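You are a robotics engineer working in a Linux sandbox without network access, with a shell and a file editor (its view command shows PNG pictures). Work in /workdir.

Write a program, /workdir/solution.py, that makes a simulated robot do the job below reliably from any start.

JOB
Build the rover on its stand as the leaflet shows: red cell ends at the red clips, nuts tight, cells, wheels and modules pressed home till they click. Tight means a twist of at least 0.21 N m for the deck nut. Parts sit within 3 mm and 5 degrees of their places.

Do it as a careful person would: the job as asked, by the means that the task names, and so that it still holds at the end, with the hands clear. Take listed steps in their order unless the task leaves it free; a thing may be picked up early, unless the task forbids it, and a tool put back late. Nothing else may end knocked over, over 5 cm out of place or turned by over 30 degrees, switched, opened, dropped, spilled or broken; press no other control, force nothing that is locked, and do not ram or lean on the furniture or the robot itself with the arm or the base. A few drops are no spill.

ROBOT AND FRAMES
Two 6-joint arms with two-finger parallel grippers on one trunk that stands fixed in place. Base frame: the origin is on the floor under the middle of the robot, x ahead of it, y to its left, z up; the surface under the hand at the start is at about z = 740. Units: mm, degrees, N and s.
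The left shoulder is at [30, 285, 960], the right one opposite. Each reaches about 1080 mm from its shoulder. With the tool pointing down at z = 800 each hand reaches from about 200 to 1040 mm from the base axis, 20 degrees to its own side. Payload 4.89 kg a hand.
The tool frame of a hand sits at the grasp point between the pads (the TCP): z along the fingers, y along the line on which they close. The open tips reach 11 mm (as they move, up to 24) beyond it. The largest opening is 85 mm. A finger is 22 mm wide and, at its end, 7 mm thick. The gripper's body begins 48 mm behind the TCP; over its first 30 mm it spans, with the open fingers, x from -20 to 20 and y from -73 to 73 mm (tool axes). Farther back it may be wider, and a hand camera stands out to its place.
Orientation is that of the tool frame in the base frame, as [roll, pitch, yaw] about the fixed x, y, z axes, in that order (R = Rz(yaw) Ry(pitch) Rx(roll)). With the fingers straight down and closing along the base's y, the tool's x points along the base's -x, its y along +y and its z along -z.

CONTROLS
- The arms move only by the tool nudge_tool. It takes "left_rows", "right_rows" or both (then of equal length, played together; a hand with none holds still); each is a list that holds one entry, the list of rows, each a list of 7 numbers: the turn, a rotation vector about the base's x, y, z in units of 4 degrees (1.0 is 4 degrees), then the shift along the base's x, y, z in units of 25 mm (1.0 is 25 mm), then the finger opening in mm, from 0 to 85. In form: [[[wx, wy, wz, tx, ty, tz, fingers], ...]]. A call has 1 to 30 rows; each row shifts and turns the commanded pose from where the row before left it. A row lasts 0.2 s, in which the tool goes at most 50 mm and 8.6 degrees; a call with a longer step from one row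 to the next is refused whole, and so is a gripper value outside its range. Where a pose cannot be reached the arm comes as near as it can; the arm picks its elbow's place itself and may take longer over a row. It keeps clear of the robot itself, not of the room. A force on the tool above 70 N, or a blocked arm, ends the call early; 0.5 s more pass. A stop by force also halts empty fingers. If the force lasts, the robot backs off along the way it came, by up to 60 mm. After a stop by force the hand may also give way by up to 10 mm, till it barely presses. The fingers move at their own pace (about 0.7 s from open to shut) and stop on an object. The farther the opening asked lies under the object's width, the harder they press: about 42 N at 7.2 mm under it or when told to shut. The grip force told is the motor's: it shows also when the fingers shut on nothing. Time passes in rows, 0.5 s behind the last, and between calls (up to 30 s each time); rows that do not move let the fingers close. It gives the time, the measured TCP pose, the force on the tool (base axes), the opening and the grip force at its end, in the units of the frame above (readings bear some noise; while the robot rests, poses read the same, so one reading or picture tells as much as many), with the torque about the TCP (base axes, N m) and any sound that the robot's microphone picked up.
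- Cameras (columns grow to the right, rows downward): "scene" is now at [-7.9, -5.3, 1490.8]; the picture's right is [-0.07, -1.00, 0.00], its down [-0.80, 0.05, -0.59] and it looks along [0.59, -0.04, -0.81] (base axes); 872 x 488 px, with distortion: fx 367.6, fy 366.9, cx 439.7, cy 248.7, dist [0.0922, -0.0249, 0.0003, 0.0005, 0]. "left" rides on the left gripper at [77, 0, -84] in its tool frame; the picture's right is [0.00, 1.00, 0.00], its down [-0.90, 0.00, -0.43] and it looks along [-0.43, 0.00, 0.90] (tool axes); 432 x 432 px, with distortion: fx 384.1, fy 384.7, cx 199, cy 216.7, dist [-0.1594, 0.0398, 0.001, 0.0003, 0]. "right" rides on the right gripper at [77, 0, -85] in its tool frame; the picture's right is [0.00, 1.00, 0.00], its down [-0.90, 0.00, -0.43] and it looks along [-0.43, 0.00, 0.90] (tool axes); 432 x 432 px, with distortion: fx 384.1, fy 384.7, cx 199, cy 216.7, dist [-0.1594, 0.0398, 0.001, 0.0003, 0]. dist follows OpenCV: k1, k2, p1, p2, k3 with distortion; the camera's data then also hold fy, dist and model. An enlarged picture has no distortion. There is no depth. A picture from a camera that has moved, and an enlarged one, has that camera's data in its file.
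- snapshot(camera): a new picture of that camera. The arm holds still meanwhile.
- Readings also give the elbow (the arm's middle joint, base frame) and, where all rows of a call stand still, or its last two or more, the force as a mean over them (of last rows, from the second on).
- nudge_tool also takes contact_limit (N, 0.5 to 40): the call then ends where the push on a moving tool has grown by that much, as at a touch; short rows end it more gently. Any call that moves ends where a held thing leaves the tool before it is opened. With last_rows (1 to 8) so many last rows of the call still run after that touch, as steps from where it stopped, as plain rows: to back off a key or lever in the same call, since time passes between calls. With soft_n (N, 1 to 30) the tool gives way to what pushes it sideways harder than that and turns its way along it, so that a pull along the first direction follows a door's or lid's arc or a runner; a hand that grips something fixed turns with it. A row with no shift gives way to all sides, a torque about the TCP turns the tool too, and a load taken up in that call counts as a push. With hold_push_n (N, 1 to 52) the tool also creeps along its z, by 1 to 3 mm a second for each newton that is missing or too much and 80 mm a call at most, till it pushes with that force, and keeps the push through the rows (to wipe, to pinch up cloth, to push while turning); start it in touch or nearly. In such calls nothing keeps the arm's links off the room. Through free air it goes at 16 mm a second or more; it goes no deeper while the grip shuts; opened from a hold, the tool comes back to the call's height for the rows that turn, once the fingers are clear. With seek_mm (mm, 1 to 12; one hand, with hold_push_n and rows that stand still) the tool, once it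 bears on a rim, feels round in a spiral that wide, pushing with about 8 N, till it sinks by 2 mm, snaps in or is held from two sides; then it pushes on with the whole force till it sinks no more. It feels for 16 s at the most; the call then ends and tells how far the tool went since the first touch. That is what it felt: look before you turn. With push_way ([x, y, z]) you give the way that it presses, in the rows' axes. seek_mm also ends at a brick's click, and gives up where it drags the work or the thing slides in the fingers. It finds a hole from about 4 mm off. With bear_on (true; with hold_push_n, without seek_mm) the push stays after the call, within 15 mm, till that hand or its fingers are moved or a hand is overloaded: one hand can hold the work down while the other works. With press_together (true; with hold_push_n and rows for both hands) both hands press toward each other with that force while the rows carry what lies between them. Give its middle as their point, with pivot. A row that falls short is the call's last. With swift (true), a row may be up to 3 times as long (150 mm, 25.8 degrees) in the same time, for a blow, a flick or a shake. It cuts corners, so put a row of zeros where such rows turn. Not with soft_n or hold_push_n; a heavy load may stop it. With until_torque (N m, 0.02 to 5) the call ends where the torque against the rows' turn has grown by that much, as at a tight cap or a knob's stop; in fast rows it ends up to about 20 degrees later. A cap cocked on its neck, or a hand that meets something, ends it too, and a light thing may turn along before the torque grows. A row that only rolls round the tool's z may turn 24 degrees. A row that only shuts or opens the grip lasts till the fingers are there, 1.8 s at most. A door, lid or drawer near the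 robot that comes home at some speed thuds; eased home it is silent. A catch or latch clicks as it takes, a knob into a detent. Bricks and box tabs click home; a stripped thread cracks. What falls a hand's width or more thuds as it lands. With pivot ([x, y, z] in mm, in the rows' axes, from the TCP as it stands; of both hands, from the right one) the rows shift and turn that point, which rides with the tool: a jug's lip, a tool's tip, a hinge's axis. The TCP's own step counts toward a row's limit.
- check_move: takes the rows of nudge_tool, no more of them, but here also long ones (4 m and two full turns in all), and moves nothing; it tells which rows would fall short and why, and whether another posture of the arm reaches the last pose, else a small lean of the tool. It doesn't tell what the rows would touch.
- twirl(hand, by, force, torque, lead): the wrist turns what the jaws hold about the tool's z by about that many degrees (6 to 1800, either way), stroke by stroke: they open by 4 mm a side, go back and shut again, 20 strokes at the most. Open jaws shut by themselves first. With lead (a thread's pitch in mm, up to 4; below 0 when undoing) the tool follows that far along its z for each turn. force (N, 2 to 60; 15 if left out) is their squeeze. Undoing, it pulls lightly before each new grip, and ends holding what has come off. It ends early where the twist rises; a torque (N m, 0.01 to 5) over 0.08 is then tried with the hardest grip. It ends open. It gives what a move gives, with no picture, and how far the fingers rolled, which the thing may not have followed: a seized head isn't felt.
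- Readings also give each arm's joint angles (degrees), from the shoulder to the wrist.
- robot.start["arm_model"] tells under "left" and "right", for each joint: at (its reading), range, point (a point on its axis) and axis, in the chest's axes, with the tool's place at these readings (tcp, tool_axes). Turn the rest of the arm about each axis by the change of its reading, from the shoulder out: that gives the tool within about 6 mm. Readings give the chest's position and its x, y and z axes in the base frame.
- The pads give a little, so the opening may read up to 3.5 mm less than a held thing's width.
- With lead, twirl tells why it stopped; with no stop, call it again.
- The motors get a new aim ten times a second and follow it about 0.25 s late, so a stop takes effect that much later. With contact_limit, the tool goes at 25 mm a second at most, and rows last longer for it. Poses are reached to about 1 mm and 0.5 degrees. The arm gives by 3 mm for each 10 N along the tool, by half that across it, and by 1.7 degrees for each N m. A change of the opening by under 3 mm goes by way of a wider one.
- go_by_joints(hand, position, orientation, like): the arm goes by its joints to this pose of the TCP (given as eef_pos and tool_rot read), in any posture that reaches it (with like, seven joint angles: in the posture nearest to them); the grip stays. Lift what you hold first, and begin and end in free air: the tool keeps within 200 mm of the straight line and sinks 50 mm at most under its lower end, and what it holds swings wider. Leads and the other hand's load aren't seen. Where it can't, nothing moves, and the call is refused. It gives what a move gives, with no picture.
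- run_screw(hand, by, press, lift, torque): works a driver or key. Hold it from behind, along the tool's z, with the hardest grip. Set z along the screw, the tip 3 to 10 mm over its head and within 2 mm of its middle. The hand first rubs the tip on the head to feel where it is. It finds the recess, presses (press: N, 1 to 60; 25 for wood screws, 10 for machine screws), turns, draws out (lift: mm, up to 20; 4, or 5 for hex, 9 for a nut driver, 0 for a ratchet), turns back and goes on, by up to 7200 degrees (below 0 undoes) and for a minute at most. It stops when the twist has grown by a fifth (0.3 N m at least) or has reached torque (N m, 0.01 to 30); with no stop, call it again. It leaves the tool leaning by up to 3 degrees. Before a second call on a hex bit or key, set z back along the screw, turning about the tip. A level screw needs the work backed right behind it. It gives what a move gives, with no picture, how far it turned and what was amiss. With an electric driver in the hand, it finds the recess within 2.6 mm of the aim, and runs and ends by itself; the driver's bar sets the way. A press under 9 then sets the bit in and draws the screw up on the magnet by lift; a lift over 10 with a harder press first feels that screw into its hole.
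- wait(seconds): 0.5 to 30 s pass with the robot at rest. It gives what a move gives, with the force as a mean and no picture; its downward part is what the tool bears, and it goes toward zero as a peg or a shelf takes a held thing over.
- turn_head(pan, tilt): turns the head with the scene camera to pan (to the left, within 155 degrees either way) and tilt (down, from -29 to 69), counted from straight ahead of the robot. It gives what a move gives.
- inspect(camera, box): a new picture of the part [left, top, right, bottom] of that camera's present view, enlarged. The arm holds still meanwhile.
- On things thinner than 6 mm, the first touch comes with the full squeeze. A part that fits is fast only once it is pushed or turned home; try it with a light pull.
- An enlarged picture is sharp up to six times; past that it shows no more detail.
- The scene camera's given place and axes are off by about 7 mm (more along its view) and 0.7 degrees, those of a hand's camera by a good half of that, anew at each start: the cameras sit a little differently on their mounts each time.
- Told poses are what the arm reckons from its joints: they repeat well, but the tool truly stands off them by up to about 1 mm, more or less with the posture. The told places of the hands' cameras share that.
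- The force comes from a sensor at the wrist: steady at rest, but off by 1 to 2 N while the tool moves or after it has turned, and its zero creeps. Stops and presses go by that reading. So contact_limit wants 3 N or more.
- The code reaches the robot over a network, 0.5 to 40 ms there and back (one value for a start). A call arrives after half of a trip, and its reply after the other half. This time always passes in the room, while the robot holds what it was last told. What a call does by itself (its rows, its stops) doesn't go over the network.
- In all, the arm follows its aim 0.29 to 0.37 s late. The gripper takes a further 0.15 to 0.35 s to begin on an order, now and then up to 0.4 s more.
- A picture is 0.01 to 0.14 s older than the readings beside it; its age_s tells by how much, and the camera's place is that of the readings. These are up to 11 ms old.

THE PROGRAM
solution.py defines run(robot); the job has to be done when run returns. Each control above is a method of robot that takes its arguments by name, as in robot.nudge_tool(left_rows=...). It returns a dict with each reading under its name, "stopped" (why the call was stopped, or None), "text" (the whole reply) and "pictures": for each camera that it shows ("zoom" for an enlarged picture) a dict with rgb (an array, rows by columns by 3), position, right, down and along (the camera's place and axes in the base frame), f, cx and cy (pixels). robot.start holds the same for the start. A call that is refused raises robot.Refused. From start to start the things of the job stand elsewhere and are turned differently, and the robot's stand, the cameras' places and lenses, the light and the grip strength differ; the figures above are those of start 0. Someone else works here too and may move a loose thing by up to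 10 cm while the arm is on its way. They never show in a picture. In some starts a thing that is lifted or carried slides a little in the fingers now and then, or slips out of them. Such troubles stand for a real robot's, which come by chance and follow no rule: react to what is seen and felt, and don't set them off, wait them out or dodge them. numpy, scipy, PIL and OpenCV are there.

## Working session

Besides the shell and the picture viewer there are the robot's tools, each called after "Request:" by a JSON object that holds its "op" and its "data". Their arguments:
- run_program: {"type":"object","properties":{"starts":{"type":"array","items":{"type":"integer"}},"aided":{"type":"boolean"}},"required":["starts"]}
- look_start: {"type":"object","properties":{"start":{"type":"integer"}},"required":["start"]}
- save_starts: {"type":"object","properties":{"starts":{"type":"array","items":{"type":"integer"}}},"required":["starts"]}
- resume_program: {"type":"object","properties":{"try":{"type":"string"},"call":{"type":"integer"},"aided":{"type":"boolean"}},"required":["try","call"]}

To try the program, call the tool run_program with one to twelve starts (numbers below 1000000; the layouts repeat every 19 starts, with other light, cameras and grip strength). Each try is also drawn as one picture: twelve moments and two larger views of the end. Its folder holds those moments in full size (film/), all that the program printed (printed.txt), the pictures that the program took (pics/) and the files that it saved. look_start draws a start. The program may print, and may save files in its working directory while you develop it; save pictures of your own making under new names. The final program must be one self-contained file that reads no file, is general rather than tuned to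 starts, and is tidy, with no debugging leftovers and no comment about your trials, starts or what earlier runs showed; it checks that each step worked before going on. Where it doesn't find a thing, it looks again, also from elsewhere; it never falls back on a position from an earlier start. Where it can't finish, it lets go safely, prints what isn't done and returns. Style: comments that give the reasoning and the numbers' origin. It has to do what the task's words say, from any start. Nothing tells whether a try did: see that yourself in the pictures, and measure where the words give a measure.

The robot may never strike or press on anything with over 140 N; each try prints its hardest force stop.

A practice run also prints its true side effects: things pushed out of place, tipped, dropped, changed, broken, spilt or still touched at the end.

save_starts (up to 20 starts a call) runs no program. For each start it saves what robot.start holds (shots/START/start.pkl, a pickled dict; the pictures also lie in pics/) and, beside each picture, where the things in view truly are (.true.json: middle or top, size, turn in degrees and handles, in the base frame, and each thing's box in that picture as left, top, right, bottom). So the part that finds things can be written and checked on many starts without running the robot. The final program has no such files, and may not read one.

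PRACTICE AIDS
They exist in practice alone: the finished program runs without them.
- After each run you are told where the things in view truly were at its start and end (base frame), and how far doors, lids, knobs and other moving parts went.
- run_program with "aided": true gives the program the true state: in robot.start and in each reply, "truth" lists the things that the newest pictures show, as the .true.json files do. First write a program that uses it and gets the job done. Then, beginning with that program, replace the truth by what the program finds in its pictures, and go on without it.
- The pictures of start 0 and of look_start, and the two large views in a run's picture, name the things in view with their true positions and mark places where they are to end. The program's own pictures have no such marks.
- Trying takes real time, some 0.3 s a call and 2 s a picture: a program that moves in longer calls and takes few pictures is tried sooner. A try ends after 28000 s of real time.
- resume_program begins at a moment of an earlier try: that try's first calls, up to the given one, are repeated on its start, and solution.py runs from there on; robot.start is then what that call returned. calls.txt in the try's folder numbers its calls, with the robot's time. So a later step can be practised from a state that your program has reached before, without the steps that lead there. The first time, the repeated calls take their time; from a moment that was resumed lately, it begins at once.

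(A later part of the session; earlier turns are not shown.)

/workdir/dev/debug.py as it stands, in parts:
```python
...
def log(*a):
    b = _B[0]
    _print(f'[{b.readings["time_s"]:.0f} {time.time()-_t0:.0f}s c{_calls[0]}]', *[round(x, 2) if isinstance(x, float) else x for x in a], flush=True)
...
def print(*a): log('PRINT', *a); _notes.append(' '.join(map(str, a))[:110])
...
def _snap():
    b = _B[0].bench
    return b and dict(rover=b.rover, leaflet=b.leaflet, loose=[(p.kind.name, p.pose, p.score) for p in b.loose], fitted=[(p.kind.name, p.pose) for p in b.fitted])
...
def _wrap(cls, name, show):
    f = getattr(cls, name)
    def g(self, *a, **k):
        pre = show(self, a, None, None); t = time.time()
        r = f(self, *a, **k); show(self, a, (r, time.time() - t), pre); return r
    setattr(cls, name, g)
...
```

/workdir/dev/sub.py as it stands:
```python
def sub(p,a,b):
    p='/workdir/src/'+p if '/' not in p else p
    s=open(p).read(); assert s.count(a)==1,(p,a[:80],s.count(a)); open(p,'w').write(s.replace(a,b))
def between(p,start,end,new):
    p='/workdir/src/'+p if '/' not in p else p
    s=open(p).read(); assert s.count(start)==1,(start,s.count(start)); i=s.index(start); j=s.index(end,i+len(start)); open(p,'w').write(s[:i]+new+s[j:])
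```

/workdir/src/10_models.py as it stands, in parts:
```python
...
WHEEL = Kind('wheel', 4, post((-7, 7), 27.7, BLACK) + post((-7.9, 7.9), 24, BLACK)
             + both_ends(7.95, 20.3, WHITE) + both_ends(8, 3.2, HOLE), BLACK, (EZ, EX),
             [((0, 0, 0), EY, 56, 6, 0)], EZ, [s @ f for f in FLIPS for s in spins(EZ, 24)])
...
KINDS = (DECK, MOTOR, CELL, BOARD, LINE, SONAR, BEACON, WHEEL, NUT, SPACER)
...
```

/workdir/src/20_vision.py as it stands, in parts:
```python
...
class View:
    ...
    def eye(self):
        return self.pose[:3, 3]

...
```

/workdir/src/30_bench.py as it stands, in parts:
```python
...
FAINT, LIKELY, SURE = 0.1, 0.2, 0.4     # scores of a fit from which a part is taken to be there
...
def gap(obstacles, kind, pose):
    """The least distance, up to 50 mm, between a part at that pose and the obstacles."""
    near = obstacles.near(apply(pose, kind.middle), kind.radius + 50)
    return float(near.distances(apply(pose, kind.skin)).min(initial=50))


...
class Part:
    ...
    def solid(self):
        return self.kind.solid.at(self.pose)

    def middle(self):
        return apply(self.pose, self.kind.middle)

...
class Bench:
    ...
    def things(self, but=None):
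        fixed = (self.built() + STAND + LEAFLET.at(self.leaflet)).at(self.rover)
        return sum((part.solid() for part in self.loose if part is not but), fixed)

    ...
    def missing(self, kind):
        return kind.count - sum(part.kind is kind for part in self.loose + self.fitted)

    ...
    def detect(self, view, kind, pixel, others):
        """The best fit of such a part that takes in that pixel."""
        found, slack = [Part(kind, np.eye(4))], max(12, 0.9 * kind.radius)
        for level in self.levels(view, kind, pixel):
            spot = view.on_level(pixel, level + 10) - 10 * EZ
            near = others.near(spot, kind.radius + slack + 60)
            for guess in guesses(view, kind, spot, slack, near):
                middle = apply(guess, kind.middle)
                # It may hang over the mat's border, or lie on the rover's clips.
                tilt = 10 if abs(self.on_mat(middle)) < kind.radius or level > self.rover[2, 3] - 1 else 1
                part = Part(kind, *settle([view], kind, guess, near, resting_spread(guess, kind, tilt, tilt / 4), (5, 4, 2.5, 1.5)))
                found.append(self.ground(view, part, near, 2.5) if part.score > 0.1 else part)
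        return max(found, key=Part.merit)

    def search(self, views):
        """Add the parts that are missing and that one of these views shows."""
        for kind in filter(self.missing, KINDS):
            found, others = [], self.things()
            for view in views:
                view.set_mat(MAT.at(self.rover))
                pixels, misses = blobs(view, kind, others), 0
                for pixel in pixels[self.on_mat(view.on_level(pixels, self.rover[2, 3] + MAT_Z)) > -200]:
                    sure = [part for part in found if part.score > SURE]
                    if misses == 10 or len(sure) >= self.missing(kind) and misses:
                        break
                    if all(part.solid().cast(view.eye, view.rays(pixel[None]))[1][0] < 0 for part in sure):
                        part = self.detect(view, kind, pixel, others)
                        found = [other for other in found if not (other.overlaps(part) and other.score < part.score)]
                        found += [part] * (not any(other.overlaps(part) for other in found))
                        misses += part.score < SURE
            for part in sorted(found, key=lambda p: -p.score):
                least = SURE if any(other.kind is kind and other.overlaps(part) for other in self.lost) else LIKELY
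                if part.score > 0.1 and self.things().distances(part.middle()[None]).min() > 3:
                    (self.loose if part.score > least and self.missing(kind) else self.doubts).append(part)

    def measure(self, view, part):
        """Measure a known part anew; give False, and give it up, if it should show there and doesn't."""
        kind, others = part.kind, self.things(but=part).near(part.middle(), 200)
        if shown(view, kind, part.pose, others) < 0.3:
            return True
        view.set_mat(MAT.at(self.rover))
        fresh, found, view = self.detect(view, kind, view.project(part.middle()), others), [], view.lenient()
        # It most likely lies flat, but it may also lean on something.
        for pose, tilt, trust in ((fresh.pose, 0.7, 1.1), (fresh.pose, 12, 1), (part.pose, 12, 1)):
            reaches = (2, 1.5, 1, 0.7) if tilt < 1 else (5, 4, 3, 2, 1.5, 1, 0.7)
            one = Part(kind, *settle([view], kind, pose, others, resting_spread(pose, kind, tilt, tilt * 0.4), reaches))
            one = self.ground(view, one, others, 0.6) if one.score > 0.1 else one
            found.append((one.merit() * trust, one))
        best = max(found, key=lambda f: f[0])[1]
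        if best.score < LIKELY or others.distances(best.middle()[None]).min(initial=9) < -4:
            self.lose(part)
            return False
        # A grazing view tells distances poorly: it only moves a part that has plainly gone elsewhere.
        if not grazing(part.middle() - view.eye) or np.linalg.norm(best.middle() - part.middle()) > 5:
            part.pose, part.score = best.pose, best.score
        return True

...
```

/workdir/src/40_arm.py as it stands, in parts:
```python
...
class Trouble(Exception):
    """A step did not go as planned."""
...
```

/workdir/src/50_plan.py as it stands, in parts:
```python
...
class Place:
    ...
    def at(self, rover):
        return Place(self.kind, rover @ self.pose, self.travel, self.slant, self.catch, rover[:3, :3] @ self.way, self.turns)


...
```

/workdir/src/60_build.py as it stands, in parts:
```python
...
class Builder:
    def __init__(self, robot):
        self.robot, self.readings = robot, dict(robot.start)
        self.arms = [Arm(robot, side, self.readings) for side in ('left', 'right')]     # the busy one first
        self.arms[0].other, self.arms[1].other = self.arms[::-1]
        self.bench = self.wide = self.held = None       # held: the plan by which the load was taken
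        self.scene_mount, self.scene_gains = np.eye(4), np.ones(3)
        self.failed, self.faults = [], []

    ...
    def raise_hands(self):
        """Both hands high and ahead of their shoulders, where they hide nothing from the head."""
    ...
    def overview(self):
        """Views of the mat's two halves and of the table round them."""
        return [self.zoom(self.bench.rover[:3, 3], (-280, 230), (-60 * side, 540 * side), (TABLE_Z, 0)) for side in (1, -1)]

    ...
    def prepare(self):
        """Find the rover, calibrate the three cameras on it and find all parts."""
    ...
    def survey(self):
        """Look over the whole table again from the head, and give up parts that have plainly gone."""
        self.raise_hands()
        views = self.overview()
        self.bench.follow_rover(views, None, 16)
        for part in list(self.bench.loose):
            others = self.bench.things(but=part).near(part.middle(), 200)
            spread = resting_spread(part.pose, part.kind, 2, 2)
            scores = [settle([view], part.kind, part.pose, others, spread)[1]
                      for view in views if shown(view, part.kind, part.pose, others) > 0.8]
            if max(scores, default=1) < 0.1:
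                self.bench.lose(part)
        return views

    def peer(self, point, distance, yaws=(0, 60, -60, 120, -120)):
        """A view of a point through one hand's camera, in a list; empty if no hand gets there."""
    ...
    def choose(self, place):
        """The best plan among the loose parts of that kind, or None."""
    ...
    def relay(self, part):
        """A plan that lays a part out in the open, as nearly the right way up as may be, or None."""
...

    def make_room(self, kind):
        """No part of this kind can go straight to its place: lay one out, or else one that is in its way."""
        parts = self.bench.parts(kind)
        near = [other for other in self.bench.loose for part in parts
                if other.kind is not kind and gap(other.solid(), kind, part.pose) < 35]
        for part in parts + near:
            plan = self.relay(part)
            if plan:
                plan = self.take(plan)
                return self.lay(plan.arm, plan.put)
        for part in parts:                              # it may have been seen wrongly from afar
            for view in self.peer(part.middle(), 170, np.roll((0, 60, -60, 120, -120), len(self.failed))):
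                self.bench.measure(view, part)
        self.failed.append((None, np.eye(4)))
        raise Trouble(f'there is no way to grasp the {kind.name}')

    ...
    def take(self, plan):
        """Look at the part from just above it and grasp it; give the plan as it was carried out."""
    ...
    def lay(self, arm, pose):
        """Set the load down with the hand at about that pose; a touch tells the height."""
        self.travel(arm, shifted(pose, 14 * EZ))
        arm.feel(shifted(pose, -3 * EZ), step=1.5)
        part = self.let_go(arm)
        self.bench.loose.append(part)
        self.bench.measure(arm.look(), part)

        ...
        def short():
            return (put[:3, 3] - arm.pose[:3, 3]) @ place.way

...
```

```bash
cd /workdir; cat -n src/60_build.py | sed -n 270,520p
```

```text
   270	                self.bench.measure(view, part)
   271	        self.failed.append((None, np.eye(4)))
   272	        raise Trouble(f'there is no way to grasp the {kind.name}')
   273	
   274	    # ---- handling
   275	
   276	    def take(self, plan):
   277	        """Look at the part from just above it and grasp it; give the plan as it was carried out."""
   278	        arm, part = plan.arm, plan.part
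   279	        self.failed.append((arm, plan.pick))
   280	        if grazing(part.middle() - (plan.hover @ arm.camera)[:3, 3]):
   281	            self.use(arm)
   282	            if not all(self.bench.measure(view, part) for view in self.peer(part.middle(), 170)):
   283	                raise Trouble(f'the {part.kind.name} is not where it was')
   284	        self.use(arm)
   285	        for _ in range(4):
   286	            self.travel(arm, plan.hover, plan.opening)
   287	            view = arm.look()
   288	            if not self.bench.measure(view, part):
   289	                raise Trouble(f'the {part.kind.name} is not where it was')
   290	            for other in list(self.bench.loose):
   291	                if other is not part and gap(other.solid(), part.kind, part.pose) < 45:
   292	                    self.bench.measure(view, other)
   293	            self.bench.search([view])
   294	            plan = Planner(self.bench, part, self.failed[:-1]).plan(plan.place, [arm], hovering=True)
   295	            if not plan:
   296	                raise Trouble(f'the {part.kind.name} cannot be grasped as it lies')
   297	            if turned(plan.hover, arm.pose) < 8 and np.linalg.norm(plan.hover[:3, 3] - arm.pose[:3, 3]) < 12:
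   298	                break
   299	        else:
   300	            self.travel(arm, plan.hover, plan.opening)
   301	        if arm.opening != plan.opening:
   302	            arm.grip(plan.opening)
   303	        arm.trim(plan.hover, 0.4)
   304	        if arm.feel(plan.pick, step=3) and np.linalg.norm(arm.pose[:3, 3] - plan.pick[:3, 3]) > 2:
   305	            raise Trouble(f'something is in the way to the {part.kind.name}')
   306	        # The pads centre the part and square it up; only the other errors of the hand's pose stay.
   307	        hand = twisted(plan.pick, twist_between(plan.pick, arm.pose) * (0, 1, 0, 1, 0, 1))
   308	        arm.grip(plan.width - 10)
   309	        if not plan.fits(arm.width):
   310	            raise Trouble(f'the {part.kind.name} is not in the fingers')
   311	        self.bench.loose.remove(part)
   312	        arm.load, self.held = Part(part.kind, inverse(hand) @ part.pose), plan
   313	        if plan.slide.any():
   314	            arm.line(shifted(arm.pose, plan.slide), 6)
   315	        return plan
   316	
   317	    def let_go(self, arm):
   318	        """Open a little and draw the fingers back; give the part as it should lie now."""
   319	        part, arm.load = Part(arm.load.kind, arm.pose @ arm.load.pose), None
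   320	        arm.grip(arm.width + PLAY)
   321	        arm.line(backed(arm.pose, HOVER), 8)
   322	        return part
   323	
   324	    def lay(self, arm, pose):
   325	        """Set the load down with the hand at about that pose; a touch tells the height."""
   326	        self.travel(arm, shifted(pose, 14 * EZ))
   327	        arm.feel(shifted(pose, -3 * EZ), step=1.5)
   328	        part = self.let_go(arm)
   329	        self.bench.loose.append(part)
   330	        self.bench.measure(arm.look(), part)
   331	
   332	    def sight(self, arm):
   333	        """Measure the load in the fingers and the rover in one picture, so that the camera's errors cancel.
   334	
   335	        Give the rover's pose as it is seen.
   336	        """
   337	        view, load, built = arm.look(), arm.load, self.bench.built().at(self.bench.rover)
   338	        kind, taken, shaded = load.kind, arm.pose @ load.pose, view.lenient(0.5)
   339	        shaded.set_mat(MAT.at(self.bench.rover))
   340	        # How deep it sits is known from the grasp far better than one picture can tell.
   341	        spread = stiffness_of(load.pose, kind, (0.5, 2, 0.7, 1.5, 0.7, 0.2))
   342	        best = Part(kind, *settle([shaded], kind, taken, built, spread, (3, 2, 1.5, 1, 0.7, 0.5)))
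   343	        if best.score < LIKELY or np.linalg.norm(best.middle() - apply(taken, kind.middle)) > 1.6 or turned(best.pose, taken) > 3:
   344	            # It has slid: downward most likely, and it may have swivelled between the pads.
   345	            closing, found = arm.pose[:3, 1], [Part(kind, best.pose, 0.85 * best.score)]
   346	            level = frame(arm.pose[:3, 3] + fingertip(arm.width) * arm.pose[:3, 2],
   347	                          np.array([unit(np.cross(closing, EZ)), closing, EZ]).T)
   348	            for drop, swivel in itertools.product((0, 4, 8), (0, -15, 15)):
   349	                guess = frame(-drop * EZ, turn(swivel * EY)) @ inverse(level) @ taken
   350	                spread = stiffness_of(guess, kind, (1, 10, 1, 1, 0.7, 3))
   351	                found.append(Part(kind, *settle([shaded], kind, level @ guess, built, spread, (4, 3, 2, 1.5, 1, 0.7, 0.5))))
   352	            best = max(found, key=lambda part: part.score)
   353	        if best.score < 0.1:
   354	            raise Trouble(f'the {kind.name} is not seen in the fingers')
   355	        load.pose, load.score = inverse(arm.pose) @ best.pose, best.score
   356	        for reach in (4, 16):
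   357	            rover = self.bench.follow_rover([view], best.solid(), reach)
   358	            if rover is not None:
   359	                return rover
   360	        raise Trouble('the rover is not where it was')
   361	
   362	    def insert(self, arm, place, put):
   363	        """Bring the load home from just short of its place; give whether it may be let go."""
   364	        def short():
   365	            return (put[:3, 3] - arm.pose[:3, 3]) @ place.way
   366	
   367	        arm.trim(place.short(put, place.travel - 2))
   368	        arm.clicked = False
   369	        arm.feel(place.short(put, -1), step=1.2)
   370	        if place.catch:
   371	            if short() > (place.catch if place.kind is NUT else 1.5):
   372	                arm.press(place.way, 8, seek_mm=4)
   373	            return short() < place.catch
   374	        arm.press(place.way, PUSH)
   375	        if not arm.clicked:
   376	            arm.press(place.way, PUSH, seek_mm=4)
   377	            arm.press(place.way, PUSH + 5 * (place.kind is not WHEEL and not arm.clicked))
   378	        return arm.clicked
   379	
   380	    def inspect(self, arm, part):
   381	        """Measure a part just fitted; give it as it really sits, in the base frame, and whether that is right."""
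   382	        kind, views = part.kind, [arm.look()]
   383	        for again in (True, False):
   384	            self.bench.follow_rover(views[-1:], part.solid().at(self.bench.rover), 4)
   385	            wanted, built = self.bench.rover @ part.pose, self.bench.built().at(self.bench.rover)
   386	            # Its stud or pocket holds it sideways; what can go wrong is its height and its tilt.
   387	            spread = stiffness_of(part.pose, kind, (5, 5, 2, 0.5, 0.5, 3))
   388	            seen = Part(kind, *settle([view.lenient() for view in views], kind, wanted, built, spread, (5, 4, 2.5, 1.5, 1, 0.7)))
   389	            rise = (apply(seen.pose, kind.skin) - apply(wanted, kind.skin))[:, 2].max()
   390	            right = seen.score > FAINT and rise < 2.5 + kind.radius / 50
   391	            if right or not again:
   392	                return seen, right
   393	            views += self.peer(apply(wanted, kind.middle), 170, (60, -60, 0))
   394	
   395	    def tighten(self, arm, nut):
   396	        """Run the held nut down its stud till it lies on the deck and takes the twist."""
   397	        spot, arm.load = (arm.pose @ arm.load.pose)[:2, 3], None
   398	        arm.grip(arm.width + PLAY)
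   399	        # With their tips at the nut's middle, the open fingers pass over the deck's peg and header.
   400	        level = (self.bench.rover @ nut.pose)[2, 3]
   401	        down = frame((*spot, level + fingertip(28)), upright(arm.pose))
   402	        arm.trim(shifted(down, THREAD * EZ))
   403	        for _ in range(3):
   404	            stopped = None
   405	            for _ in range(5):                          # a call does two or three of the thread's six turns
   406	                left = (arm.pose[2, 3] - down[2, 3] + 1.5) / PITCH * 360
   407	                if not stopped and left > 60:
   408	                    stopped = arm.call('twirl', hand=arm.side, by=min(1800, left), lead=PITCH, torque=TIGHT)['stopped']
   409	            arm.opening = arm.width
   410	            arm.line(backed(arm.pose, HOVER), 8)
   411	            seen, right = self.inspect(arm, nut)
   412	            if right and 'twist' in str(stopped):
   413	                return
   414	            if seen.score < FAINT:
   415	                self.bench.lose(seen)
   416	                raise Trouble('the nut is not on its stud')
   417	            self.use(arm)
   418	            self.travel(arm, shifted(down, EZ * max(0.5, seen.pose[2, 3] - level)), opening=40)
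   419	        self.faults.append('a nut is not tight')        # it can't be lifted off again, so go on without it
   420	
   421	    def leave(self, arm, part):
   422	        """Let go of a part that does not click, and see that it has gone all the way down."""
   423	        self.let_go(arm)
   424	        if part.kind is MOTOR:
   425	            # One end may have stayed up on the pocket's wall, which a touch shows better than a picture.
   426	            right = self.touch(arm, apply(self.bench.rover @ part.pose, (0, 0, 0)) + 10 * EZ, 9) < 2
   427	            if right:
   428	                return
   429	            arm.grip(36)
   430	        seen, right = self.inspect(arm, part)
   431	        if part.kind is MOTOR or not right:
   432	            self.bench.loose.append(seen)
   433	            raise Trouble(f'the {part.kind.name} does not sit right')
   434	
   435	    def seat(self, plan, place):
   436	        """Fit the load in a place of the rover."""
   437	        arm, kind, target = plan.arm, place.kind, place.pose @ plan.turn
   438	        start = plan.place.short(plan.put, place.travel)
   439	        for _ in range(3):
   440	            # A wheel in front of its shaft would hide the rover, so it is sighted from higher up.
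   441	            self.travel(arm, shifted(start, EZ * LOOKOUT * (kind is WHEEL)))
   442	            rover = self.sight(arm)
   443	            there, put = place.at(rover), rover @ target @ inverse(arm.load.pose)
   444	            if turned(put, plan.put) > 5 and Planner(self.bench, plan.part).entry(plan.width, there, put) < 0.5:
   445	                raise Trouble(f'the {kind.name} sits too crooked in the fingers')
   446	            if self.insert(arm, there, put):
   447	                break
   448	            start = there.short(put, place.travel)
   449	            arm.line(start, 4)
   450	        else:
   451	            raise Trouble(f'the {kind.name} does not go home')
   452	        part = Part(kind, target)
   453	        if kind is NUT:
   454	            self.tighten(arm, part)
   455	        elif place.catch:
   456	            self.leave(arm, part)
   457	        else:
   458	            self.let_go(arm)
   459	        self.bench.fitted.append(part)
   460	
   461	    def recover(self):
   462	        """After a mishap: set down what the hand still holds, and draw it back."""
   463	        arm = self.arms[0]
   464	        arm.grip(arm.opening)                           # empty fingers close now
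   465	        if arm.load and self.held.fits(arm.width):
   466	            return self.lay(arm, shifted(self.held.pick, self.held.slide))
   467	        if arm.load:
   468	            self.bench.lose(Part(arm.load.kind, arm.pose @ arm.load.pose))
   469	            arm.load = None
   470	        arm.grip(max(arm.opening, arm.width + PLAY))
   471	        if arm.pose[2, 3] < self.bench.rover[2, 3] + 80:
   472	            arm.line(backed(arm.pose, HOVER), 8)
   473	
   474	    def mount(self, place):
   475	        """Find a part for this place and fit it, going about it anew after each mishap."""
   476	        kind, self.failed = place.kind, []
   477	        for attempt in range(ATTEMPTS):
   478	            try:
   479	                if attempt:
   480	                    self.recover()
   481	                self.hunt([kind], lambda: self.bench.parts(kind))
   482	                if not self.bench.parts(kind):
   483	                    break
   484	                plan = self.choose(place.at(self.bench.rover))
   485	                if plan:
   486	                    return self.seat(self.take(plan), place)
   487	                self.make_room(kind)
   488	            except Trouble as trouble:
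   489	                print(f'{kind.name}: {trouble}')
   490	        raise Trouble(f'no {kind.name} could be fitted')
   491	
   492	    def build(self):
   493	        todo = places()
   494	        try:
   495	            self.prepare()
   496	            while todo:
   497	                self.mount(todo[0])
   498	                todo.pop(0)
   499	            print('The rover is built' + ''.join(f', but {fault}' for fault in self.faults) + '.')
   500	        except (Trouble, self.robot.Refused) as trouble:
   501	            print(f'Giving up: {trouble}.  Not done:', ', '.join(place.kind.name for place in todo))
   502	        for step in ([self.recover] if todo and self.bench else []) + [self.raise_hands]:
   503	            try:
   504	                step()
   505	            except (Trouble, self.robot.Refused) as trouble:
   506	                print(f'While clearing the hands: {trouble}')
   507	
   508	
   509	def run(robot):
   510	    Builder(robot).build()
```

```bash
cd /workdir; cat dev/debug.py dev/t_fake.py dev/load.py dev/build.sh dev/lg.sh dev/sub.py dev/show.py; ls benches 2>/dev/null; ls runs
```

```text
# ======================= development hooks (not part of the final program)
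import pickle, time, traceback, sys
np.set_printoptions(precision=2, suppress=True, linewidth=200, legacy='1.25')
_B, _views, _t0, _calls, _truth, _print = [None], [], time.time(), [0], [None], print
def log(*a):
    b = _B[0]
    _print(f'[{b.readings["time_s"]:.0f} {time.time()-_t0:.0f}s c{_calls[0]}]', *[round(x, 2) if isinstance(x, float) else x for x in a], flush=True)
_notes = []
def print(*a): log('PRINT', *a); _notes.append(' '.join(map(str, a))[:110])
def fmt(T): return f"{T[:3,3]} r{turn_vector(T[:3,:3])}"
def _extra(reply):
    return ' | '.join(x for x in reply['text'].split('\n') if x and not x.startswith(('left_','right_','chest','head','time_s','left j','right j','truth')))
_call = Arm.call
_goal = [None]
def call(self, control, **kw):
    r = _call(self, control, **kw); e = _extra(r)
    if e or r['stopped'] or 'hold_push_n' in kw:
        st = 'TOUCH' if 'as much as was asked' in str(r['stopped']) else str(r['stopped']).split('; the commanded')[0]
        off = '' if _goal[0] is None else f'off {self.pose[:3,3] - _goal[0][:3,3]}'
        log('   ', control[:5], *[f'{k[:4]}={v}' for k, v in kw.items() if 'rows' not in k and k not in ('push_way', 'hand')], off, 'F', self.force, 'w', self.width, st, '::', e.replace(str(r['stopped']), '')[:300])
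    return r
Arm.call = call
def _snap():
    b = _B[0].bench
    return b and dict(rover=b.rover, leaflet=b.leaflet, loose=[(p.kind.name, p.pose, p.score) for p in b.loose], fitted=[(p.kind.name, p.pose) for p in b.fitted])
def _keep(v, tag, **more):
    _views.append(dict(tag=tag, view=v, before=_snap(), truth=_truth[0], **more)); return v
_look = Arm.look
def look(self):
    return _keep(_look(self), sys._getframe(1).f_code.co_name, side=self.side, tool=self.pose, width=self.width, gains=self.gains, load=self.load and (self.load.kind.name, self.load.pose))
Arm.look = look
_zoom = Builder.zoom
Builder.zoom = lambda self, *a: _keep(_zoom(self, *a), 'scene', gains=self.scene_gains)
def _wrap(cls, name, show):
    f = getattr(cls, name)
    def g(self, *a, **k):
        pre = show(self, a, None, None); t = time.time()
        r = f(self, *a, **k); show(self, a, (r, time.time() - t), pre); return r
    setattr(cls, name, g)
def _m(self, a, r, pre):
    if r is None: return a[1].pose
    log(f'  v{len(_views)-1} measure', a[1].kind.name, r[0], a[1].score, 'at', apply(inverse(self.rover), a[1].middle()).round(1), 'moved', (a[1].middle() - apply(pre, a[1].kind.middle)).round(1), 'tipped', a[1].tipped())
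    _views[-1].setdefault('fits', []).append((a[1].kind.name, a[1].pose))
_wrap(Bench, 'measure', _m)
def _p(self, a, r, pre):
    if r is None: return
    P = r[0]; yaw = lambda T: round(np.degrees(np.arctan2(-T[1,0], -T[0,0])))
    log(f'  plan {self.part.kind.name} {r[1]:.1f}s', P and f'cost {P.cost:.1f} {P.arm.side} w{P.width} o{P.opening} lean {lean(P.pick):.0f}/{lean(P.put):.0f} yaw {yaw(P.pick)}/{yaw(P.put)} mid {apply(inverse(P.pick), self.part.middle()).round(0)} slide {P.slide.round(0)}')
_wrap(Planner, 'plan', _p)
def _s(self, a, r, pre):
    arm = a[0]
    if r is None: return arm.load.pose, self.bench.rover
    k = arm.load.kind
    log(f'  v{len(_views)-1} sight', k.name, 'w', arm.width, 'score', arm.load.score, 'load moved', (apply(arm.load.pose, k.middle) - apply(pre[0], k.middle)).round(2), 'turned', turn_vector(arm.load.pose[:3,:3] @ pre[0][:3,:3].T).round(1), 'rover', twist_between(pre[1], self.bench.rover)[2:5].round(2))
    _views[-1]['fits'] = [(k.name, arm.pose @ arm.load.pose)]; _views[-1]['rover'] = self.bench.rover
_wrap(Builder, 'sight', _s)
def _i(self, a, r, pre):
    _goal[0] = a[2] if r is None else None
    if r: log('  insert', a[1].kind.name, r[0], 'off', a[0].pose[:3,3] - a[2][:3,3])
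_wrap(Builder, 'insert', _i)
def _c(self, a, r, pre):
    if r is None: return
    seen, right = r[0]; t = twist_between(self.bench.rover @ a[1].pose, seen.pose)
    log(f'  v{len(_views)-1} inspect', seen.kind.name, right, seen.score, t.round(1)); _views[-1]['fits'] = [(seen.kind.name, seen.pose)]; _views[-1]['rover'] = self.bench.rover
_wrap(Builder, 'inspect', _c)
_wrap(Builder, 'mount', lambda self, a, r, pre: r or log('====', a[0].kind.name))
_cal = calibrate
def calibrate(*a, **k):
    r = _cal(*a, **k); log('  calibrate', len(a[0]), fmt(r[0]), 'mount', fmt(r[1]), r[2]); return r
def _f(self, a, r, pre):
    if r is None: return len(self.loose)
    missing = [k.name for k in KINDS if self.missing(k)]
    if missing or self.loose[pre:]:
        log(f'  v{len(_views)-1} search {r[1]:.1f}s', *[f'{p.kind.name} {p.score:.2f}{apply(inverse(self.rover), p.middle()).round().astype(int)}' + ('T' if p.tipped() > 45 else '') for p in self.loose[pre:]], 'MISSING', missing)
        _views[-1].setdefault('fits', []).extend((p.kind.name, p.pose) for p in self.loose[pre:])
_wrap(Bench, 'search', _f)
_init = Builder.__init__
def init(self, robot):
    class Counting:
        def __getattr__(s, name):
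            x = getattr(robot, name)
            if not callable(x) or name == 'Refused': return x
            def f(**k):
                _calls[0] += 1; r = x(**k); _truth[0] = r.get('truth'); return r
            return f
    _B[0] = self; _init(self, Counting())
Builder.__init__ = init
_run = run
def run(robot):
    try:
        _run(robot)
        if _B[0].bench: _B[0].zoom(_B[0].bench.rover[:3, 3], (-125, 110), (-90, 90), (-20, 60))
    except Exception: traceback.print_exc(file=sys.stdout); _notes.append(traceback.format_exc()[-300:])
    for d in _views:
        v = d.pop('view'); d.update(rgb=v.raw, told=v.told, pose=v.pose, f=v.f, centre=v.centre)
    pickle.dump(_views, open('views.pkl', 'wb'))
    log('end')
    _print(' ' * 3000); _print(*_notes[-8:], sep='\n')
# kinematic dry run of the whole build on true/surveyed layouts: python3 dev/t_fake.py starts...
exec(open('/workdir/dev/load.py').read())
import os
NAME={'deck spacer':SPACER,'battery cell':CELL,'gear motor':MOTOR,'top deck':DECK,'deck nut':NUT,'rover wheel':WHEEL,'controller board':BOARD}
class R:
    Refused=KeyError
def play(self,poses,**o):
    j=self.joints
    for p in poses:
        j2=self.solve(p,j)
        if j2 is None: print('  !! unreachable',self.side,fmt(p)); break
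        j=j2
    R.t+=len(poses)*.2+.5
    r=self.readings; s=self.side; p=poses[-1]
    r[s+'_eef_pos']=p[:3,3]; r[s+'_tool_rot']=Rotation.from_matrix(p[:3,:3]).as_euler('xyz',degrees=True); r[s+'_joint angles']=np.insert(j,2,0)
    r[s+'_width']=self.opening+10 if (self.load or sys._getframe(2).f_code.co_name=='take' and self.opening==R.w-10) else self.opening
    if 'hold_push_n' in o: self.clicked=True
Arm.play=play; Arm.look=lambda s:None; Arm.call=lambda s,*a,**k:{'stopped':'twist'}
Bench.measure=lambda s,v,p:True; Bench.search=lambda s,v:None
Builder.sight=lambda s,a:None; Builder.inspect=lambda s,a,p:(p,True); Builder.hunt=lambda *a:None
_take=Builder.take
def take(s,P):
    R.w=P.width; yaw=lambda T: round(np.degrees(np.arctan2(-T[1,0], -T[0,0])))
    if V or P.cost>9+P.place.slant/5 or P.place.travel==12: print(f'  {P.part.kind.name}{" RELAY"*(P.place.travel==12)} cost {P.cost:.1f} {P.arm.side} w{P.width} o{P.opening} lean {lean(P.pick):.0f}/{lean(P.put):.0f} yaw {yaw(P.pick)}/{yaw(P.put)} slide {P.slide.round(0)} at {apply(inverse(s.bench.rover),P.part.middle()).round()} tip {P.part.tipped():.0f}')
    return _take(s,P)
Builder.take=take
V='-v' in sys.argv
def layout(s):
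    f=sorted(glob.glob(f'/workdir/benches/{s%19}.pkl'))
    if f: return bench_from(pickle.load(open(f[0],'rb')))
    T=json.load(open(glob.glob(f'/workdir/shots/{s}/pics/*scene*.true.json')[0])); T=T if isinstance(T,list) else T['things']
    o=np.array([t['centre'] for t in T if 'motor' in t['name']]).mean(0)+(107.5,0,21)
    b=Bench(frame(o),frame((200,0,TABLE_Z),turn(EY*30)))
    for t in T:
        k=NAME.get(t['name'])
        if k:
            c=np.array(t['centre']); yaw={CELL:t['yaw']+90,MOTOR:0 if c[1]<o[1] else 180,DECK:t['yaw']+90,BOARD:t['yaw']+90}.get(k,0)
            b.loose.append(Part(k,k.resting(EZ,yaw,np.r_[c[:2],max(740,t['foot_top_z'][0])])))
    for k,x,y in((LINE,40,-130),(SONAR,0,300),(BEACON,-30,-330)): b.loose.append(Part(k,k.resting(EZ,40,o+(x,y,MAT_Z))))
    return b
def dry(s,b=None):
    r=R(); r.start=pickle.load(open(f'/workdir/shots/{s}/start.pkl','rb')); R.t=0; R.w=0; B=Builder(r); t=time.time()
    def prepare():
        B.raise_hands(); B.bench=b or layout(s)
        for arm in B.arms:
            arm.aside = frame((350, B.bench.rover[1, 3] + arm.sign * 500, 1050), pointing()); arm.parked = arm.body(arm.solve(arm.aside))
    B.prepare=prepare; print('start',s); B.build(); print(f'  sim {R.t:.0f}s cpu {time.time()-t:.0f}s'); return B
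if __name__=='__main__':
    for s in sys.argv[1:]:
        if s!='-v': dry(int(s))
import glob, pickle, sys, time, json
sys.path.insert(0,'/workdir/dev')
for f in sorted(glob.glob('/workdir/src/*.py')): exec(compile(open(f).read(), f, 'exec'))
from view import sheet
np.set_printoptions(precision=2, suppress=True, linewidth=170, legacy="1.25")
def overlay(view, solid, others=None, k=2, reach=1.0, alledges=False):
    im = cv2.resize(view.raw, None, fx=k, fy=k, interpolation=cv2.INTER_CUBIC)
    def dot(p,c): cv2.circle(im, tuple(int(round(x*16)) for x in (p+.5)*k-.5), 14, c, -1, cv2.LINE_AA, 4)
    if alledges:
        P,_,_ = solid.edges(view.eye, 3/view.scale(solid.poses[0,:3,3])); px = view.project(P)
        vis = solid.cast(view.eye, view.rays(px))[0] > np.linalg.norm(P-view.eye,axis=1)-.6
        for p in px[vis]: dot(p,(255,255,0))
        return im
    o = Outline(view, solid, reach, others)
    for p,a in zip(o.pixels,o.agreement()): dot(p, (0,255,0) if a>.3 else (255,0,255))
    return im
def fmt(T): return f"{T[:3,3]} r{turn_vector(T[:3,:3])}"
KIND={k.name:k for k in KINDS}
def log(*a): print(*a)
def view_of(d):
    T=d['told']; v=View(dict(right=T[:3,0],down=T[:3,1],along=T[:3,2],position=T[:3,3],f=d['f'],cx=d['centre'][0],cy=d['centre'][1],rgb=d['rgb']),inverse(T)@d['pose'],d['gains'],fingers(np.clip(d['width'],0,85)).at(d['tool']) if 'tool' in d else None)
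    return v
def bench_from(d):
    s=d['before']; b=Bench(s['rover'],s['leaflet']); b.loose=[Part(KIND[n],p,c) for n,p,c in s['loose']]; b.fitted=[Part(KIND[n],p) for n,p in s['fitted']]; return b
def views_of(run): return pickle.load(open(glob.glob(f'/workdir/runs/{run}*/views.pkl')[0],'rb'))
#!/bin/sh
cd /workdir
cat src/*.py > solution.py
[ "$1" = final ] || cat dev/debug.py $@ >> solution.py
python3 -c "import ast;ast.parse(open('solution.py').read())"
#!/bin/sh
cat /workdir/runs/$1*/printed.txt | grep -v "^ *$" | sed "s/  */ /g"
def sub(p,a,b):
    p='/workdir/src/'+p if '/' not in p else p
    s=open(p).read(); assert s.count(a)==1,(p,a[:80],s.count(a)); open(p,'w').write(s.replace(a,b))
def between(p,start,end,new):
    p='/workdir/src/'+p if '/' not in p else p
    s=open(p).read(); assert s.count(start)==1,(start,s.count(start)); i=s.index(start); j=s.index(end,i+len(start)); open(p,'w').write(s[:i]+new+s[j:])
# dev/show.py RUN cols scale idx... [raw]: pictures with fitted outlines -> tmp/v.png
exec(open('/workdir/dev/load.py').read())
raw='raw' in sys.argv; a=[x for x in sys.argv if x!='raw']
D=views_of(a[1]); ims=[]; idx=[int(x) for x in a[4:]] or range(len(D))
for i in idx:
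    d=D[i]; v=view_of(d); S=sum(KIND[n].solid.at(p) for n,p in d.get('fits',[]))
    if 'rover' in d: S=S+bench_from(d).built().at(d['rover'])
    ims.append(overlay(v,S,k=2) if S!=0 and not raw else cv2.resize(v.raw,None,fx=2,fy=2,interpolation=cv2.INTER_CUBIC))
sheet(ims,'/workdir/tmp/v.png',int(a[2]),float(a[3])/2,[f"{i} {D[i]['tag']}" for i in idx])
002_start1
003_start1
004_start1
005_start8
006_start8
007_start0
007_start10
007_start11
007_start12
007_start14
007_start17
007_start3
007_start9
008_start5
009_start12
009_start4
009_start5
009_start6
010_start12
010_start4
010_start5
010_start6
```

```bash
cd /workdir; cat > tmp/ed.py <<'EOF'
exec(open('/workdir/dev/sub.py').read())
sub('30_bench.py',"2.5) if part.score > 0.1 else part)","2.5) if part.score > FAINT else part)")
sub('30_bench.py',"if part.score > 0.1 and self.things()","if part.score > FAINT and self.things()")
sub('30_bench.py',"if one.score > 0.1 else one","if one.score > FAINT else one")
sub('60_build.py',"if max(scores, default=1) < 0.1:","if max(scores, default=1) < FAINT:")
sub('60_build.py',"if best.score < 0.1:","if best.score < FAINT:")
between('60_build.py',"    def make_room(self, kind):","    # ---- handling",'''    def lay_out(self, parts):
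        """Lay out the first of these parts that can be moved; give whether one could."""
        for part in parts:
            plan = self.relay(part)
            if plan:
                self.laid_out.append(part)
                plan = self.take(plan)
                self.lay(plan.arm, plan.put)
                return True
        return False

    def in_the_way(self, place):
        """The loose parts that a part coming to this place would hit, or that a wheel would wall in."""
        swept = sum(place.kind.solid.at(place.short(place.pose, back)) for back in (0, place.travel))
        return [part for part in self.bench.loose if self.laid_out.count(part) < 2
                and gap(swept, part.kind, part.pose) < (20 if place.kind is WHEEL else 2)]

    def make_room(self, kind):
        """No part of this kind can go straight to its place: lay one out, or else one that is in its way."""
        parts = self.bench.parts(kind)
        if self.lay_out(parts + [other for other in self.bench.loose for part in parts
                                 if other.kind is not kind and gap(other.solid(), kind, part.pose) < 35]):
            return
        for part in parts:                              # it may have been seen wrongly from afar
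            for view in self.peer(part.middle(), 170, np.roll((0, 60, -60, 120, -120), len(self.failed))):
                self.bench.measure(view, part)
        self.failed.append((None, np.eye(4)))
        raise Trouble(f'there is no way to grasp the {kind.name}')

''')
sub('60_build.py',"self.failed, self.faults = [], []","self.failed, self.laid_out, self.faults = [], [], []")
sub('60_build.py','''                plan = self.choose(place.at(self.bench.rover))
                if plan:
''','''                there = place.at(self.bench.rover)
                plan = self.choose(there)
                if self.lay_out([part for part in self.in_the_way(there) if not plan or part is not plan.part]):
                    continue
                if plan:
''')
sub('/workdir/dev/t_fake.py',"Builder.sight=lambda s,a:None; Builder.inspect","Builder.sight=lambda s,a:s.bench.rover; Builder.touch=lambda s,a,p,r:0; Builder.inspect")
sub('/workdir/dev/debug.py',"_wrap(Builder, 'mount',","_wrap(Builder, 'touch', lambda self, a, r, pre: r and log('  touch rise', r[0]))\n_wrap(Builder, 'mount',")
EOF
python3 tmp/ed.py; cat > dev/survey_only.py <<'EOF'


def _build(self):
    try:
        self.prepare()
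        self.raise_hands(); self.overview()
    except Trouble as t: print('TROUBLE', t)
    b = self.bench
    print('MISSING', [k.name for k in KINDS if b.missing(k)], 'weak', [(p.kind.name, round(p.score, 2)) for p in b.loose if p.score < 0.3])
    pickle.dump(dict(before=_snap()), open('bench.pkl', 'wb'))
Builder.build = _build
EOF
dev/build.sh dev/survey_only.py; export OMP_NUM_THREADS=1; (python3 dev/t_fake.py 7 9 > tmp/f1.txt 2>&1 &  python3 dev/t_fake.py 5 14 > tmp/f2.txt 2>&1; wait); cat tmp/f1.txt tmp/f2.txt
```

```text
start 7
  controller RELAY cost 8.2 left w44 o60 lean 15/15 yaw 55/0 slide [18. 18.  2.] at [ 65.  84. -20.] tip 0
The rover is built.
  sim 517s cpu 30s
start 9
  cell RELAY cost 10.4 left w65 o81 lean 0/0 yaw 0/0 slide [0. 0. 0.] at [168. 184. -32.] tip 0
wheel: there is no way to grasp the wheel
wheel: there is no way to grasp the wheel
wheel: there is no way to grasp the wheel
wheel: there is no way to grasp the wheel
wheel: there is no way to grasp the wheel
wheel: there is no way to grasp the wheel
wheel: there is no way to grasp the wheel
wheel: there is no way to grasp the wheel
Giving up: no wheel could be fitted.  Not done: wheel, controller, beacon, sonar
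  sim 484s cpu 38s
start 5
The rover is built.
  sim 488s cpu 27s
start 14
The rover is built.
  sim 494s cpu 30s
```

Request:
{"op": "run_program", "data": {"starts": [19,20,21,22,26,27,28,29,30,33,35,36], "aided": true}}

```text
start 19: the program ran to its end; ended at 91 s after 37 calls; force stops 0; side effects: none; picture: runs/011_start19/film.png
truly, at the start (base frame, mm): gear motor middle [450.0, 163.0, 760.0], turned 89.0 degrees; gear motor middle [450.0, -162.0, 760.0], turned 91.0 degrees; gear motor middle [505.0, 163.0, 760.0], turned 89.0 degrees; gear motor middle [505.0, -162.0, 760.0], turned 91.0 degrees; deck spacer middle [553.0, -158.0, 760.0], turned 129.0 degrees; deck spacer middle [630.0, 114.0, 760.0], turned 135.0 degrees; top deck middle [698.0, -166.0, 762.0], turned -174.0 degrees; rover wheel middle [434.0, 243.0, 758.0], turned -90.0 degrees; rover wheel middle [470.0, -275.0, 758.0], turned -90.0 degrees; rover wheel middle [470.0, 365.0, 758.0], turned -90.0 degrees; rover wheel middle [470.0, -365.0, 758.0], turned -90.0 degrees; battery cell middle [718.0, 120.0, 759.0], turned -101.0 degrees; deck nut middle [606.0, -126.0, 757.0], turned 123.0 degrees; battery cell middle [634.0, 180.0, 759.0], turned -90.0 degrees; deck nut middle [537.0, -247.0, 757.0], turned -2.0 degrees; controller board middle [665.0, 280.0, 760.0], turned -90.0 degrees
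truly, at the end (base frame, mm): gear motor middle [450.0, 163.0, 760.0], turned 89.0 degrees; gear motor middle [450.0, -162.0, 760.0], turned 91.0 degrees; gear motor middle [505.0, 163.0, 760.0], turned 89.0 degrees; gear motor middle [505.0, -162.0, 760.0], turned 91.0 degrees; deck spacer middle [553.0, -158.0, 760.0], turned 129.0 degrees; deck spacer middle [630.0, 114.0, 760.0], turned 135.0 degrees; top deck middle [698.0, -166.0, 762.0], turned -174.0 degrees; rover wheel middle [434.0, 243.0, 758.0], turned -90.0 degrees; rover wheel middle [470.0, -275.0, 758.0], turned -90.0 degrees; rover wheel middle [470.0, 365.0, 758.0], turned -90.0 degrees; rover wheel middle [470.0, -365.0, 758.0], turned -90.0 degrees; battery cell middle [716.0, 121.0, 759.0], turned -101.0 degrees; deck nut middle [606.0, -126.0, 757.0], turned 123.0 degrees; battery cell middle [634.0, 180.0, 759.0], turned -90.0 degrees; deck nut middle [537.0, -247.0, 757.0], turned -2.0 degrees; controller board middle [665.0, 280.0, 760.0], turned -90.0 degrees
                                                                                                                                                                                                                                                                                                                                                                                                                                                                                                                                                                                                                                                                                                                                                                                                                                                                                                                                                                                                                                                                                                                                                                                                                                                                                                                                                                                              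                                                                                                                                                                                                                                                                                                                                                                                                                                                                                                                                                                                                                                                                                                                                                                                                                                                                                                                                                                                                                                                                                                                                                                                  
MISSING [] weak []

start 20: the program ran to its end; ended at 99 s after 39 calls; force stops 0; side effects: none; picture: runs/011_start20/film.png
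truly, at the start (base frame, mm): gear motor middle [550.0, 113.0, 760.0], turned 89.0 degrees; gear motor middle [550.0, -212.0, 760.0], turned 91.0 degrees; gear motor middle [605.0, 113.0, 760.0], turned 89.0 degrees; gear motor middle [605.0, -212.0, 760.0], turned 91.0 degrees; deck spacer middle [470.0, -103.0, 750.0], turned -52.0 degrees; deck spacer middle [781.0, 221.0, 760.0], turned 11.0 degrees; top deck middle [785.0, -320.0, 765.0], turned 0.0 degrees; rover wheel middle [615.0, 184.0, 758.0], turned 1.0 degrees; rover wheel middle [570.0, -325.0, 758.0], turned -90.0 degrees; rover wheel middle [570.0, 315.0, 758.0], turned -90.0 degrees; rover wheel middle [570.0, -415.0, 758.0], turned -90.0 degrees; battery cell middle [789.0, 130.0, 759.0], turned -90.0 degrees; deck nut middle [660.0, -205.0, 757.0], turned -76.0 degrees; battery cell middle [734.0, 130.0, 759.0], turned -90.0 degrees; deck nut middle [718.0, -256.0, 757.0], turned 134.0 degrees; controller board middle [771.0, 41.0, 760.0], turned -157.0 degrees
truly, at the end (base frame, mm): gear motor middle [550.0, 113.0, 760.0], turned 89.0 degrees; gear motor middle [550.0, -212.0, 760.0], turned 91.0 degrees; gear motor middle [605.0, 113.0, 760.0], turned 89.0 degrees; gear motor middle [605.0, -212.0, 760.0], turned 91.0 degrees; deck spacer middle [470.0, -103.0, 750.0], turned -52.0 degrees; deck spacer middle [781.0, 221.0, 760.0], turned 11.0 degrees; top deck middle [785.0, -320.0, 765.0], turned 0.0 degrees; rover wheel middle [615.0, 184.0, 758.0], turned 1.0 degrees; rover wheel middle [570.0, -325.0, 758.0], turned -90.0 degrees; rover wheel middle [570.0, 315.0, 758.0], turned -90.0 degrees; rover wheel middle [570.0, -415.0, 758.0], turned -90.0 degrees; battery cell middle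 [789.0, 130.0, 759.0], turned -90.0 degrees; deck nut middle [660.0, -205.0, 757.0], turned -76.0 degrees; battery cell middle [734.0, 130.0, 759.0], turned -90.0 degrees; deck nut middle [718.0, -256.0, 757.0], turned 134.0 degrees; controller board middle [771.0, 41.0, 760.0], turned -157.0 degrees
                                                                                                                                                                                                                                                                                                                                                                                                                                                                                                                                                                                                                                                                                                                                                                                                                                                                                                                                                                                                                                                                                                                                                                                                                                                                                                                                                                                                                                                                                                                                                                                                                                                                                                                                                                                                                                                                                                                                                                                                                                                                                                                                                                                 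                                                                                                                                                                                                                                                                                                                                                                                               
MISSING [] weak []

start 21: the program ran to its end; ended at 99 s after 39 calls; force stops 0; side effects: none; picture: runs/011_start21/film.png
truly, at the start (base frame, mm): gear motor middle [400.0, 63.0, 760.0], turned 90.0 degrees; gear motor middle [400.0, -262.0, 760.0], turned 90.0 degrees; gear motor middle [455.0, 63.0, 760.0], turned 90.0 degrees; gear motor middle [455.0, -262.0, 760.0], turned 90.0 degrees; deck spacer middle [566.0, 104.0, 760.0], turned 139.0 degrees; deck spacer middle [310.0, 215.0, 750.0], turned -123.0 degrees; top deck middle [635.0, -370.0, 765.0], turned 0.0 degrees; rover wheel middle [401.0, 142.0, 758.0], turned 77.0 degrees; rover wheel middle [318.0, -326.0, 754.0], turned -115.0 degrees; rover wheel middle [420.0, 265.0, 758.0], turned -90.0 degrees; rover wheel middle [420.0, -465.0, 758.0], turned -90.0 degrees; battery cell middle [639.0, 80.0, 759.0], turned -90.0 degrees; deck nut middle [561.0, -222.0, 757.0], turned -99.0 degrees; battery cell middle [618.0, -10.0, 759.0], turned -113.0 degrees; deck nut middle [538.0, -285.0, 757.0], turned 47.0 degrees; controller board middle [470.0, -15.0, 760.0], turned -85.0 degrees
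truly, at the end (base frame, mm): gear motor middle [400.0, 63.0, 760.0], turned 90.0 degrees; gear motor middle [400.0, -262.0, 760.0], turned 90.0 degrees; gear motor middle [455.0, 63.0, 760.0], turned 90.0 degrees; gear motor middle [455.0, -262.0, 760.0], turned 90.0 degrees; deck spacer middle [566.0, 104.0, 760.0], turned 139.0 degrees; deck spacer middle [310.0, 215.0, 750.0], turned -123.0 degrees; top deck middle [635.0, -370.0, 765.0], turned 0.0 degrees; rover wheel middle [401.0, 142.0, 758.0], turned 77.0 degrees; rover wheel middle [318.0, -326.0, 754.0], turned -115.0 degrees; rover wheel middle [420.0, 265.0, 758.0], turned -90.0 degrees; rover wheel middle [420.0, -465.0, 758.0], turned -90.0 degrees; battery cell middle [639.0, 80.0, 759.0], turned -90.0 degrees; deck nut middle [561.0, -222.0, 757.0], turned -99.0 degrees; battery cell middle [620.0, -10.0, 759.0], turned -113.0 degrees; deck nut middle [538.0, -285.0, 757.0], turned 47.0 degrees; controller board middle [470.0, -15.0, 760.0], turned -85.0 degrees
                                                                                                                                                                                                                                                                                                                                                                                                                                                                                                                                                                                                                                                                                                                                                                                                                                                                                                                                                                                                                                                                                                                                                                                                                                                                                                                                                                                                    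                                                                                                                                                                                                                                                                                                                                                                                                                                                                                                                                                                                                                                                                                                                                                                                                                                                                                                                                                                                                                                                                                                                                                                            
MISSING [] weak []

start 22: the program ran to its end; ended at 92 s after 37 calls; force stops 0; side effects: none; picture: runs/011_start22/film.png
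truly, at the start (base frame, mm): gear motor middle [500.0, 113.0, 760.0], turned 89.0 degrees; gear motor middle [500.0, -212.0, 760.0], turned 91.0 degrees; gear motor middle [555.0, 113.0, 760.0], turned 89.0 degrees; gear motor middle [555.0, -212.0, 760.0], turned 91.0 degrees; deck spacer middle [591.0, 63.0, 760.0], turned 150.0 degrees; deck spacer middle [594.0, -115.0, 760.0], turned 115.0 degrees; top deck middle [735.0, -320.0, 765.0], turned 0.0 degrees; rover wheel middle [520.0, 225.0, 758.0], turned -90.0 degrees; rover wheel middle [520.0, -325.0, 758.0], turned -90.0 degrees; rover wheel middle [520.0, 315.0, 758.0], turned -90.0 degrees; rover wheel middle [520.0, -415.0, 758.0], turned -90.0 degrees; battery cell middle [740.0, 90.0, 759.0], turned -139.0 degrees; deck nut middle [655.0, -180.0, 757.0], turned -179.0 degrees; battery cell middle [679.0, 33.0, 759.0], turned -87.0 degrees; deck nut middle [604.0, -254.0, 757.0], turned -180.0 degrees; controller board middle [715.0, 230.0, 760.0], turned -90.0 degrees
truly, at the end (base frame, mm): gear motor middle [500.0, 113.0, 760.0], turned 89.0 degrees; gear motor middle [500.0, -212.0, 760.0], turned 91.0 degrees; gear motor middle [555.0, 113.0, 760.0], turned 89.0 degrees; gear motor middle [555.0, -212.0, 760.0], turned 91.0 degrees; deck spacer middle [591.0, 63.0, 760.0], turned 150.0 degrees; deck spacer middle [594.0, -115.0, 760.0], turned 115.0 degrees; top deck middle [735.0, -320.0, 765.0], turned 0.0 degrees; rover wheel middle [520.0, 225.0, 758.0], turned -90.0 degrees; rover wheel middle [520.0, -325.0, 758.0], turned -90.0 degrees; rover wheel middle [520.0, 315.0, 758.0], turned -90.0 degrees; rover wheel middle [520.0, -415.0, 758.0], turned -90.0 degrees; battery cell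 middle [740.0, 90.0, 759.0], turned -139.0 degrees; deck nut middle [655.0, -180.0, 757.0], turned -179.0 degrees; battery cell middle [679.0, 33.0, 759.0], turned -87.0 degrees; deck nut middle [604.0, -254.0, 757.0], turned -180.0 degrees; controller board middle [715.0, 230.0, 760.0], turned -90.0 degrees
                                                                                                                                                                                                                                                                                                                                                                                                                                                                                                                                                                                                                                                                                                                                                                                                                                                                                                                                                                                                                                                                                                                                                                                                                                                                                                                                                                                                                                                                                                                                                                                                                                                                                                                                                                                                                                                                                                                                                                                                                                                                                                                                                                         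                                                                                                                                                                                                                                                                                                                                                                                                       
MISSING [] weak []

start 26: the program ran to its end; ended at 91 s after 37 calls; force stops 0; side effects: none; picture: runs/011_start26/film.png
truly, at the start (base frame, mm): gear motor middle [500.0, 213.0, 760.0], turned 89.0 degrees; gear motor middle [500.0, -113.0, 760.0], turned 91.0 degrees; gear motor middle [555.0, 213.0, 760.0], turned 89.0 degrees; gear motor middle [555.0, -113.0, 760.0], turned 91.0 degrees; deck spacer middle [459.0, 156.0, 760.0], turned -25.0 degrees; deck spacer middle [518.0, 143.0, 760.0], turned 116.0 degrees; top deck middle [735.0, -220.0, 765.0], turned 0.0 degrees; rover wheel middle [520.0, 325.0, 758.0], turned -90.0 degrees; rover wheel middle [418.0, -199.0, 754.0], turned 12.0 degrees; rover wheel middle [520.0, 415.0, 758.0], turned -90.0 degrees; rover wheel middle [520.0, -315.0, 758.0], turned -90.0 degrees; battery cell middle [766.0, 185.0, 759.0], turned 77.0 degrees; deck nut middle [629.0, -69.0, 757.0], turned 84.0 degrees; battery cell middle [694.0, 295.0, 759.0], turned -173.0 degrees; deck nut middle [604.0, -182.0, 757.0], turned -118.0 degrees; controller board middle [700.0, 134.0, 760.0], turned 145.0 degrees
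truly, at the end (base frame, mm): gear motor middle [500.0, 212.0, 760.0], turned 89.0 degrees; gear motor middle [500.0, -113.0, 760.0], turned 91.0 degrees; gear motor middle [555.0, 212.0, 760.0], turned 89.0 degrees; gear motor middle [555.0, -113.0, 760.0], turned 91.0 degrees; deck spacer middle [459.0, 156.0, 760.0], turned -26.0 degrees; deck spacer middle [518.0, 143.0, 760.0], turned 116.0 degrees; top deck middle [735.0, -220.0, 765.0], turned 0.0 degrees; rover wheel middle [520.0, 325.0, 758.0], turned -90.0 degrees; rover wheel middle [418.0, -199.0, 754.0], turned 12.0 degrees; rover wheel middle [520.0, 415.0, 758.0], turned -90.0 degrees; rover wheel middle [520.0, -315.0, 758.0], turned -90.0 degrees; battery cell middle [764.0, 185.0, 759.0], turned 77.0 degrees; deck nut middle [629.0, -69.0, 757.0], turned 84.0 degrees; battery cell middle [694.0, 297.0, 759.0], turned -173.0 degrees; deck nut middle [604.0, -182.0, 757.0], turned -118.0 degrees; controller board middle [700.0, 134.0, 760.0], turned 145.0 degrees
                                                                                                                                                                                                                                                                                                                                                                                                                                                                                                                                                                                                                                                                                                                                                                                                                                                                                                                                                                                                                                                                                                                                                                                                                                                                                                                                                                                                    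                                                                                                                                                                                                                                                                                                                                                                                                                                                                                                                                                                                                                                                                                                                                                                                                                                                                                                                                                                                                                                                                                                                                                                            
MISSING [] weak []

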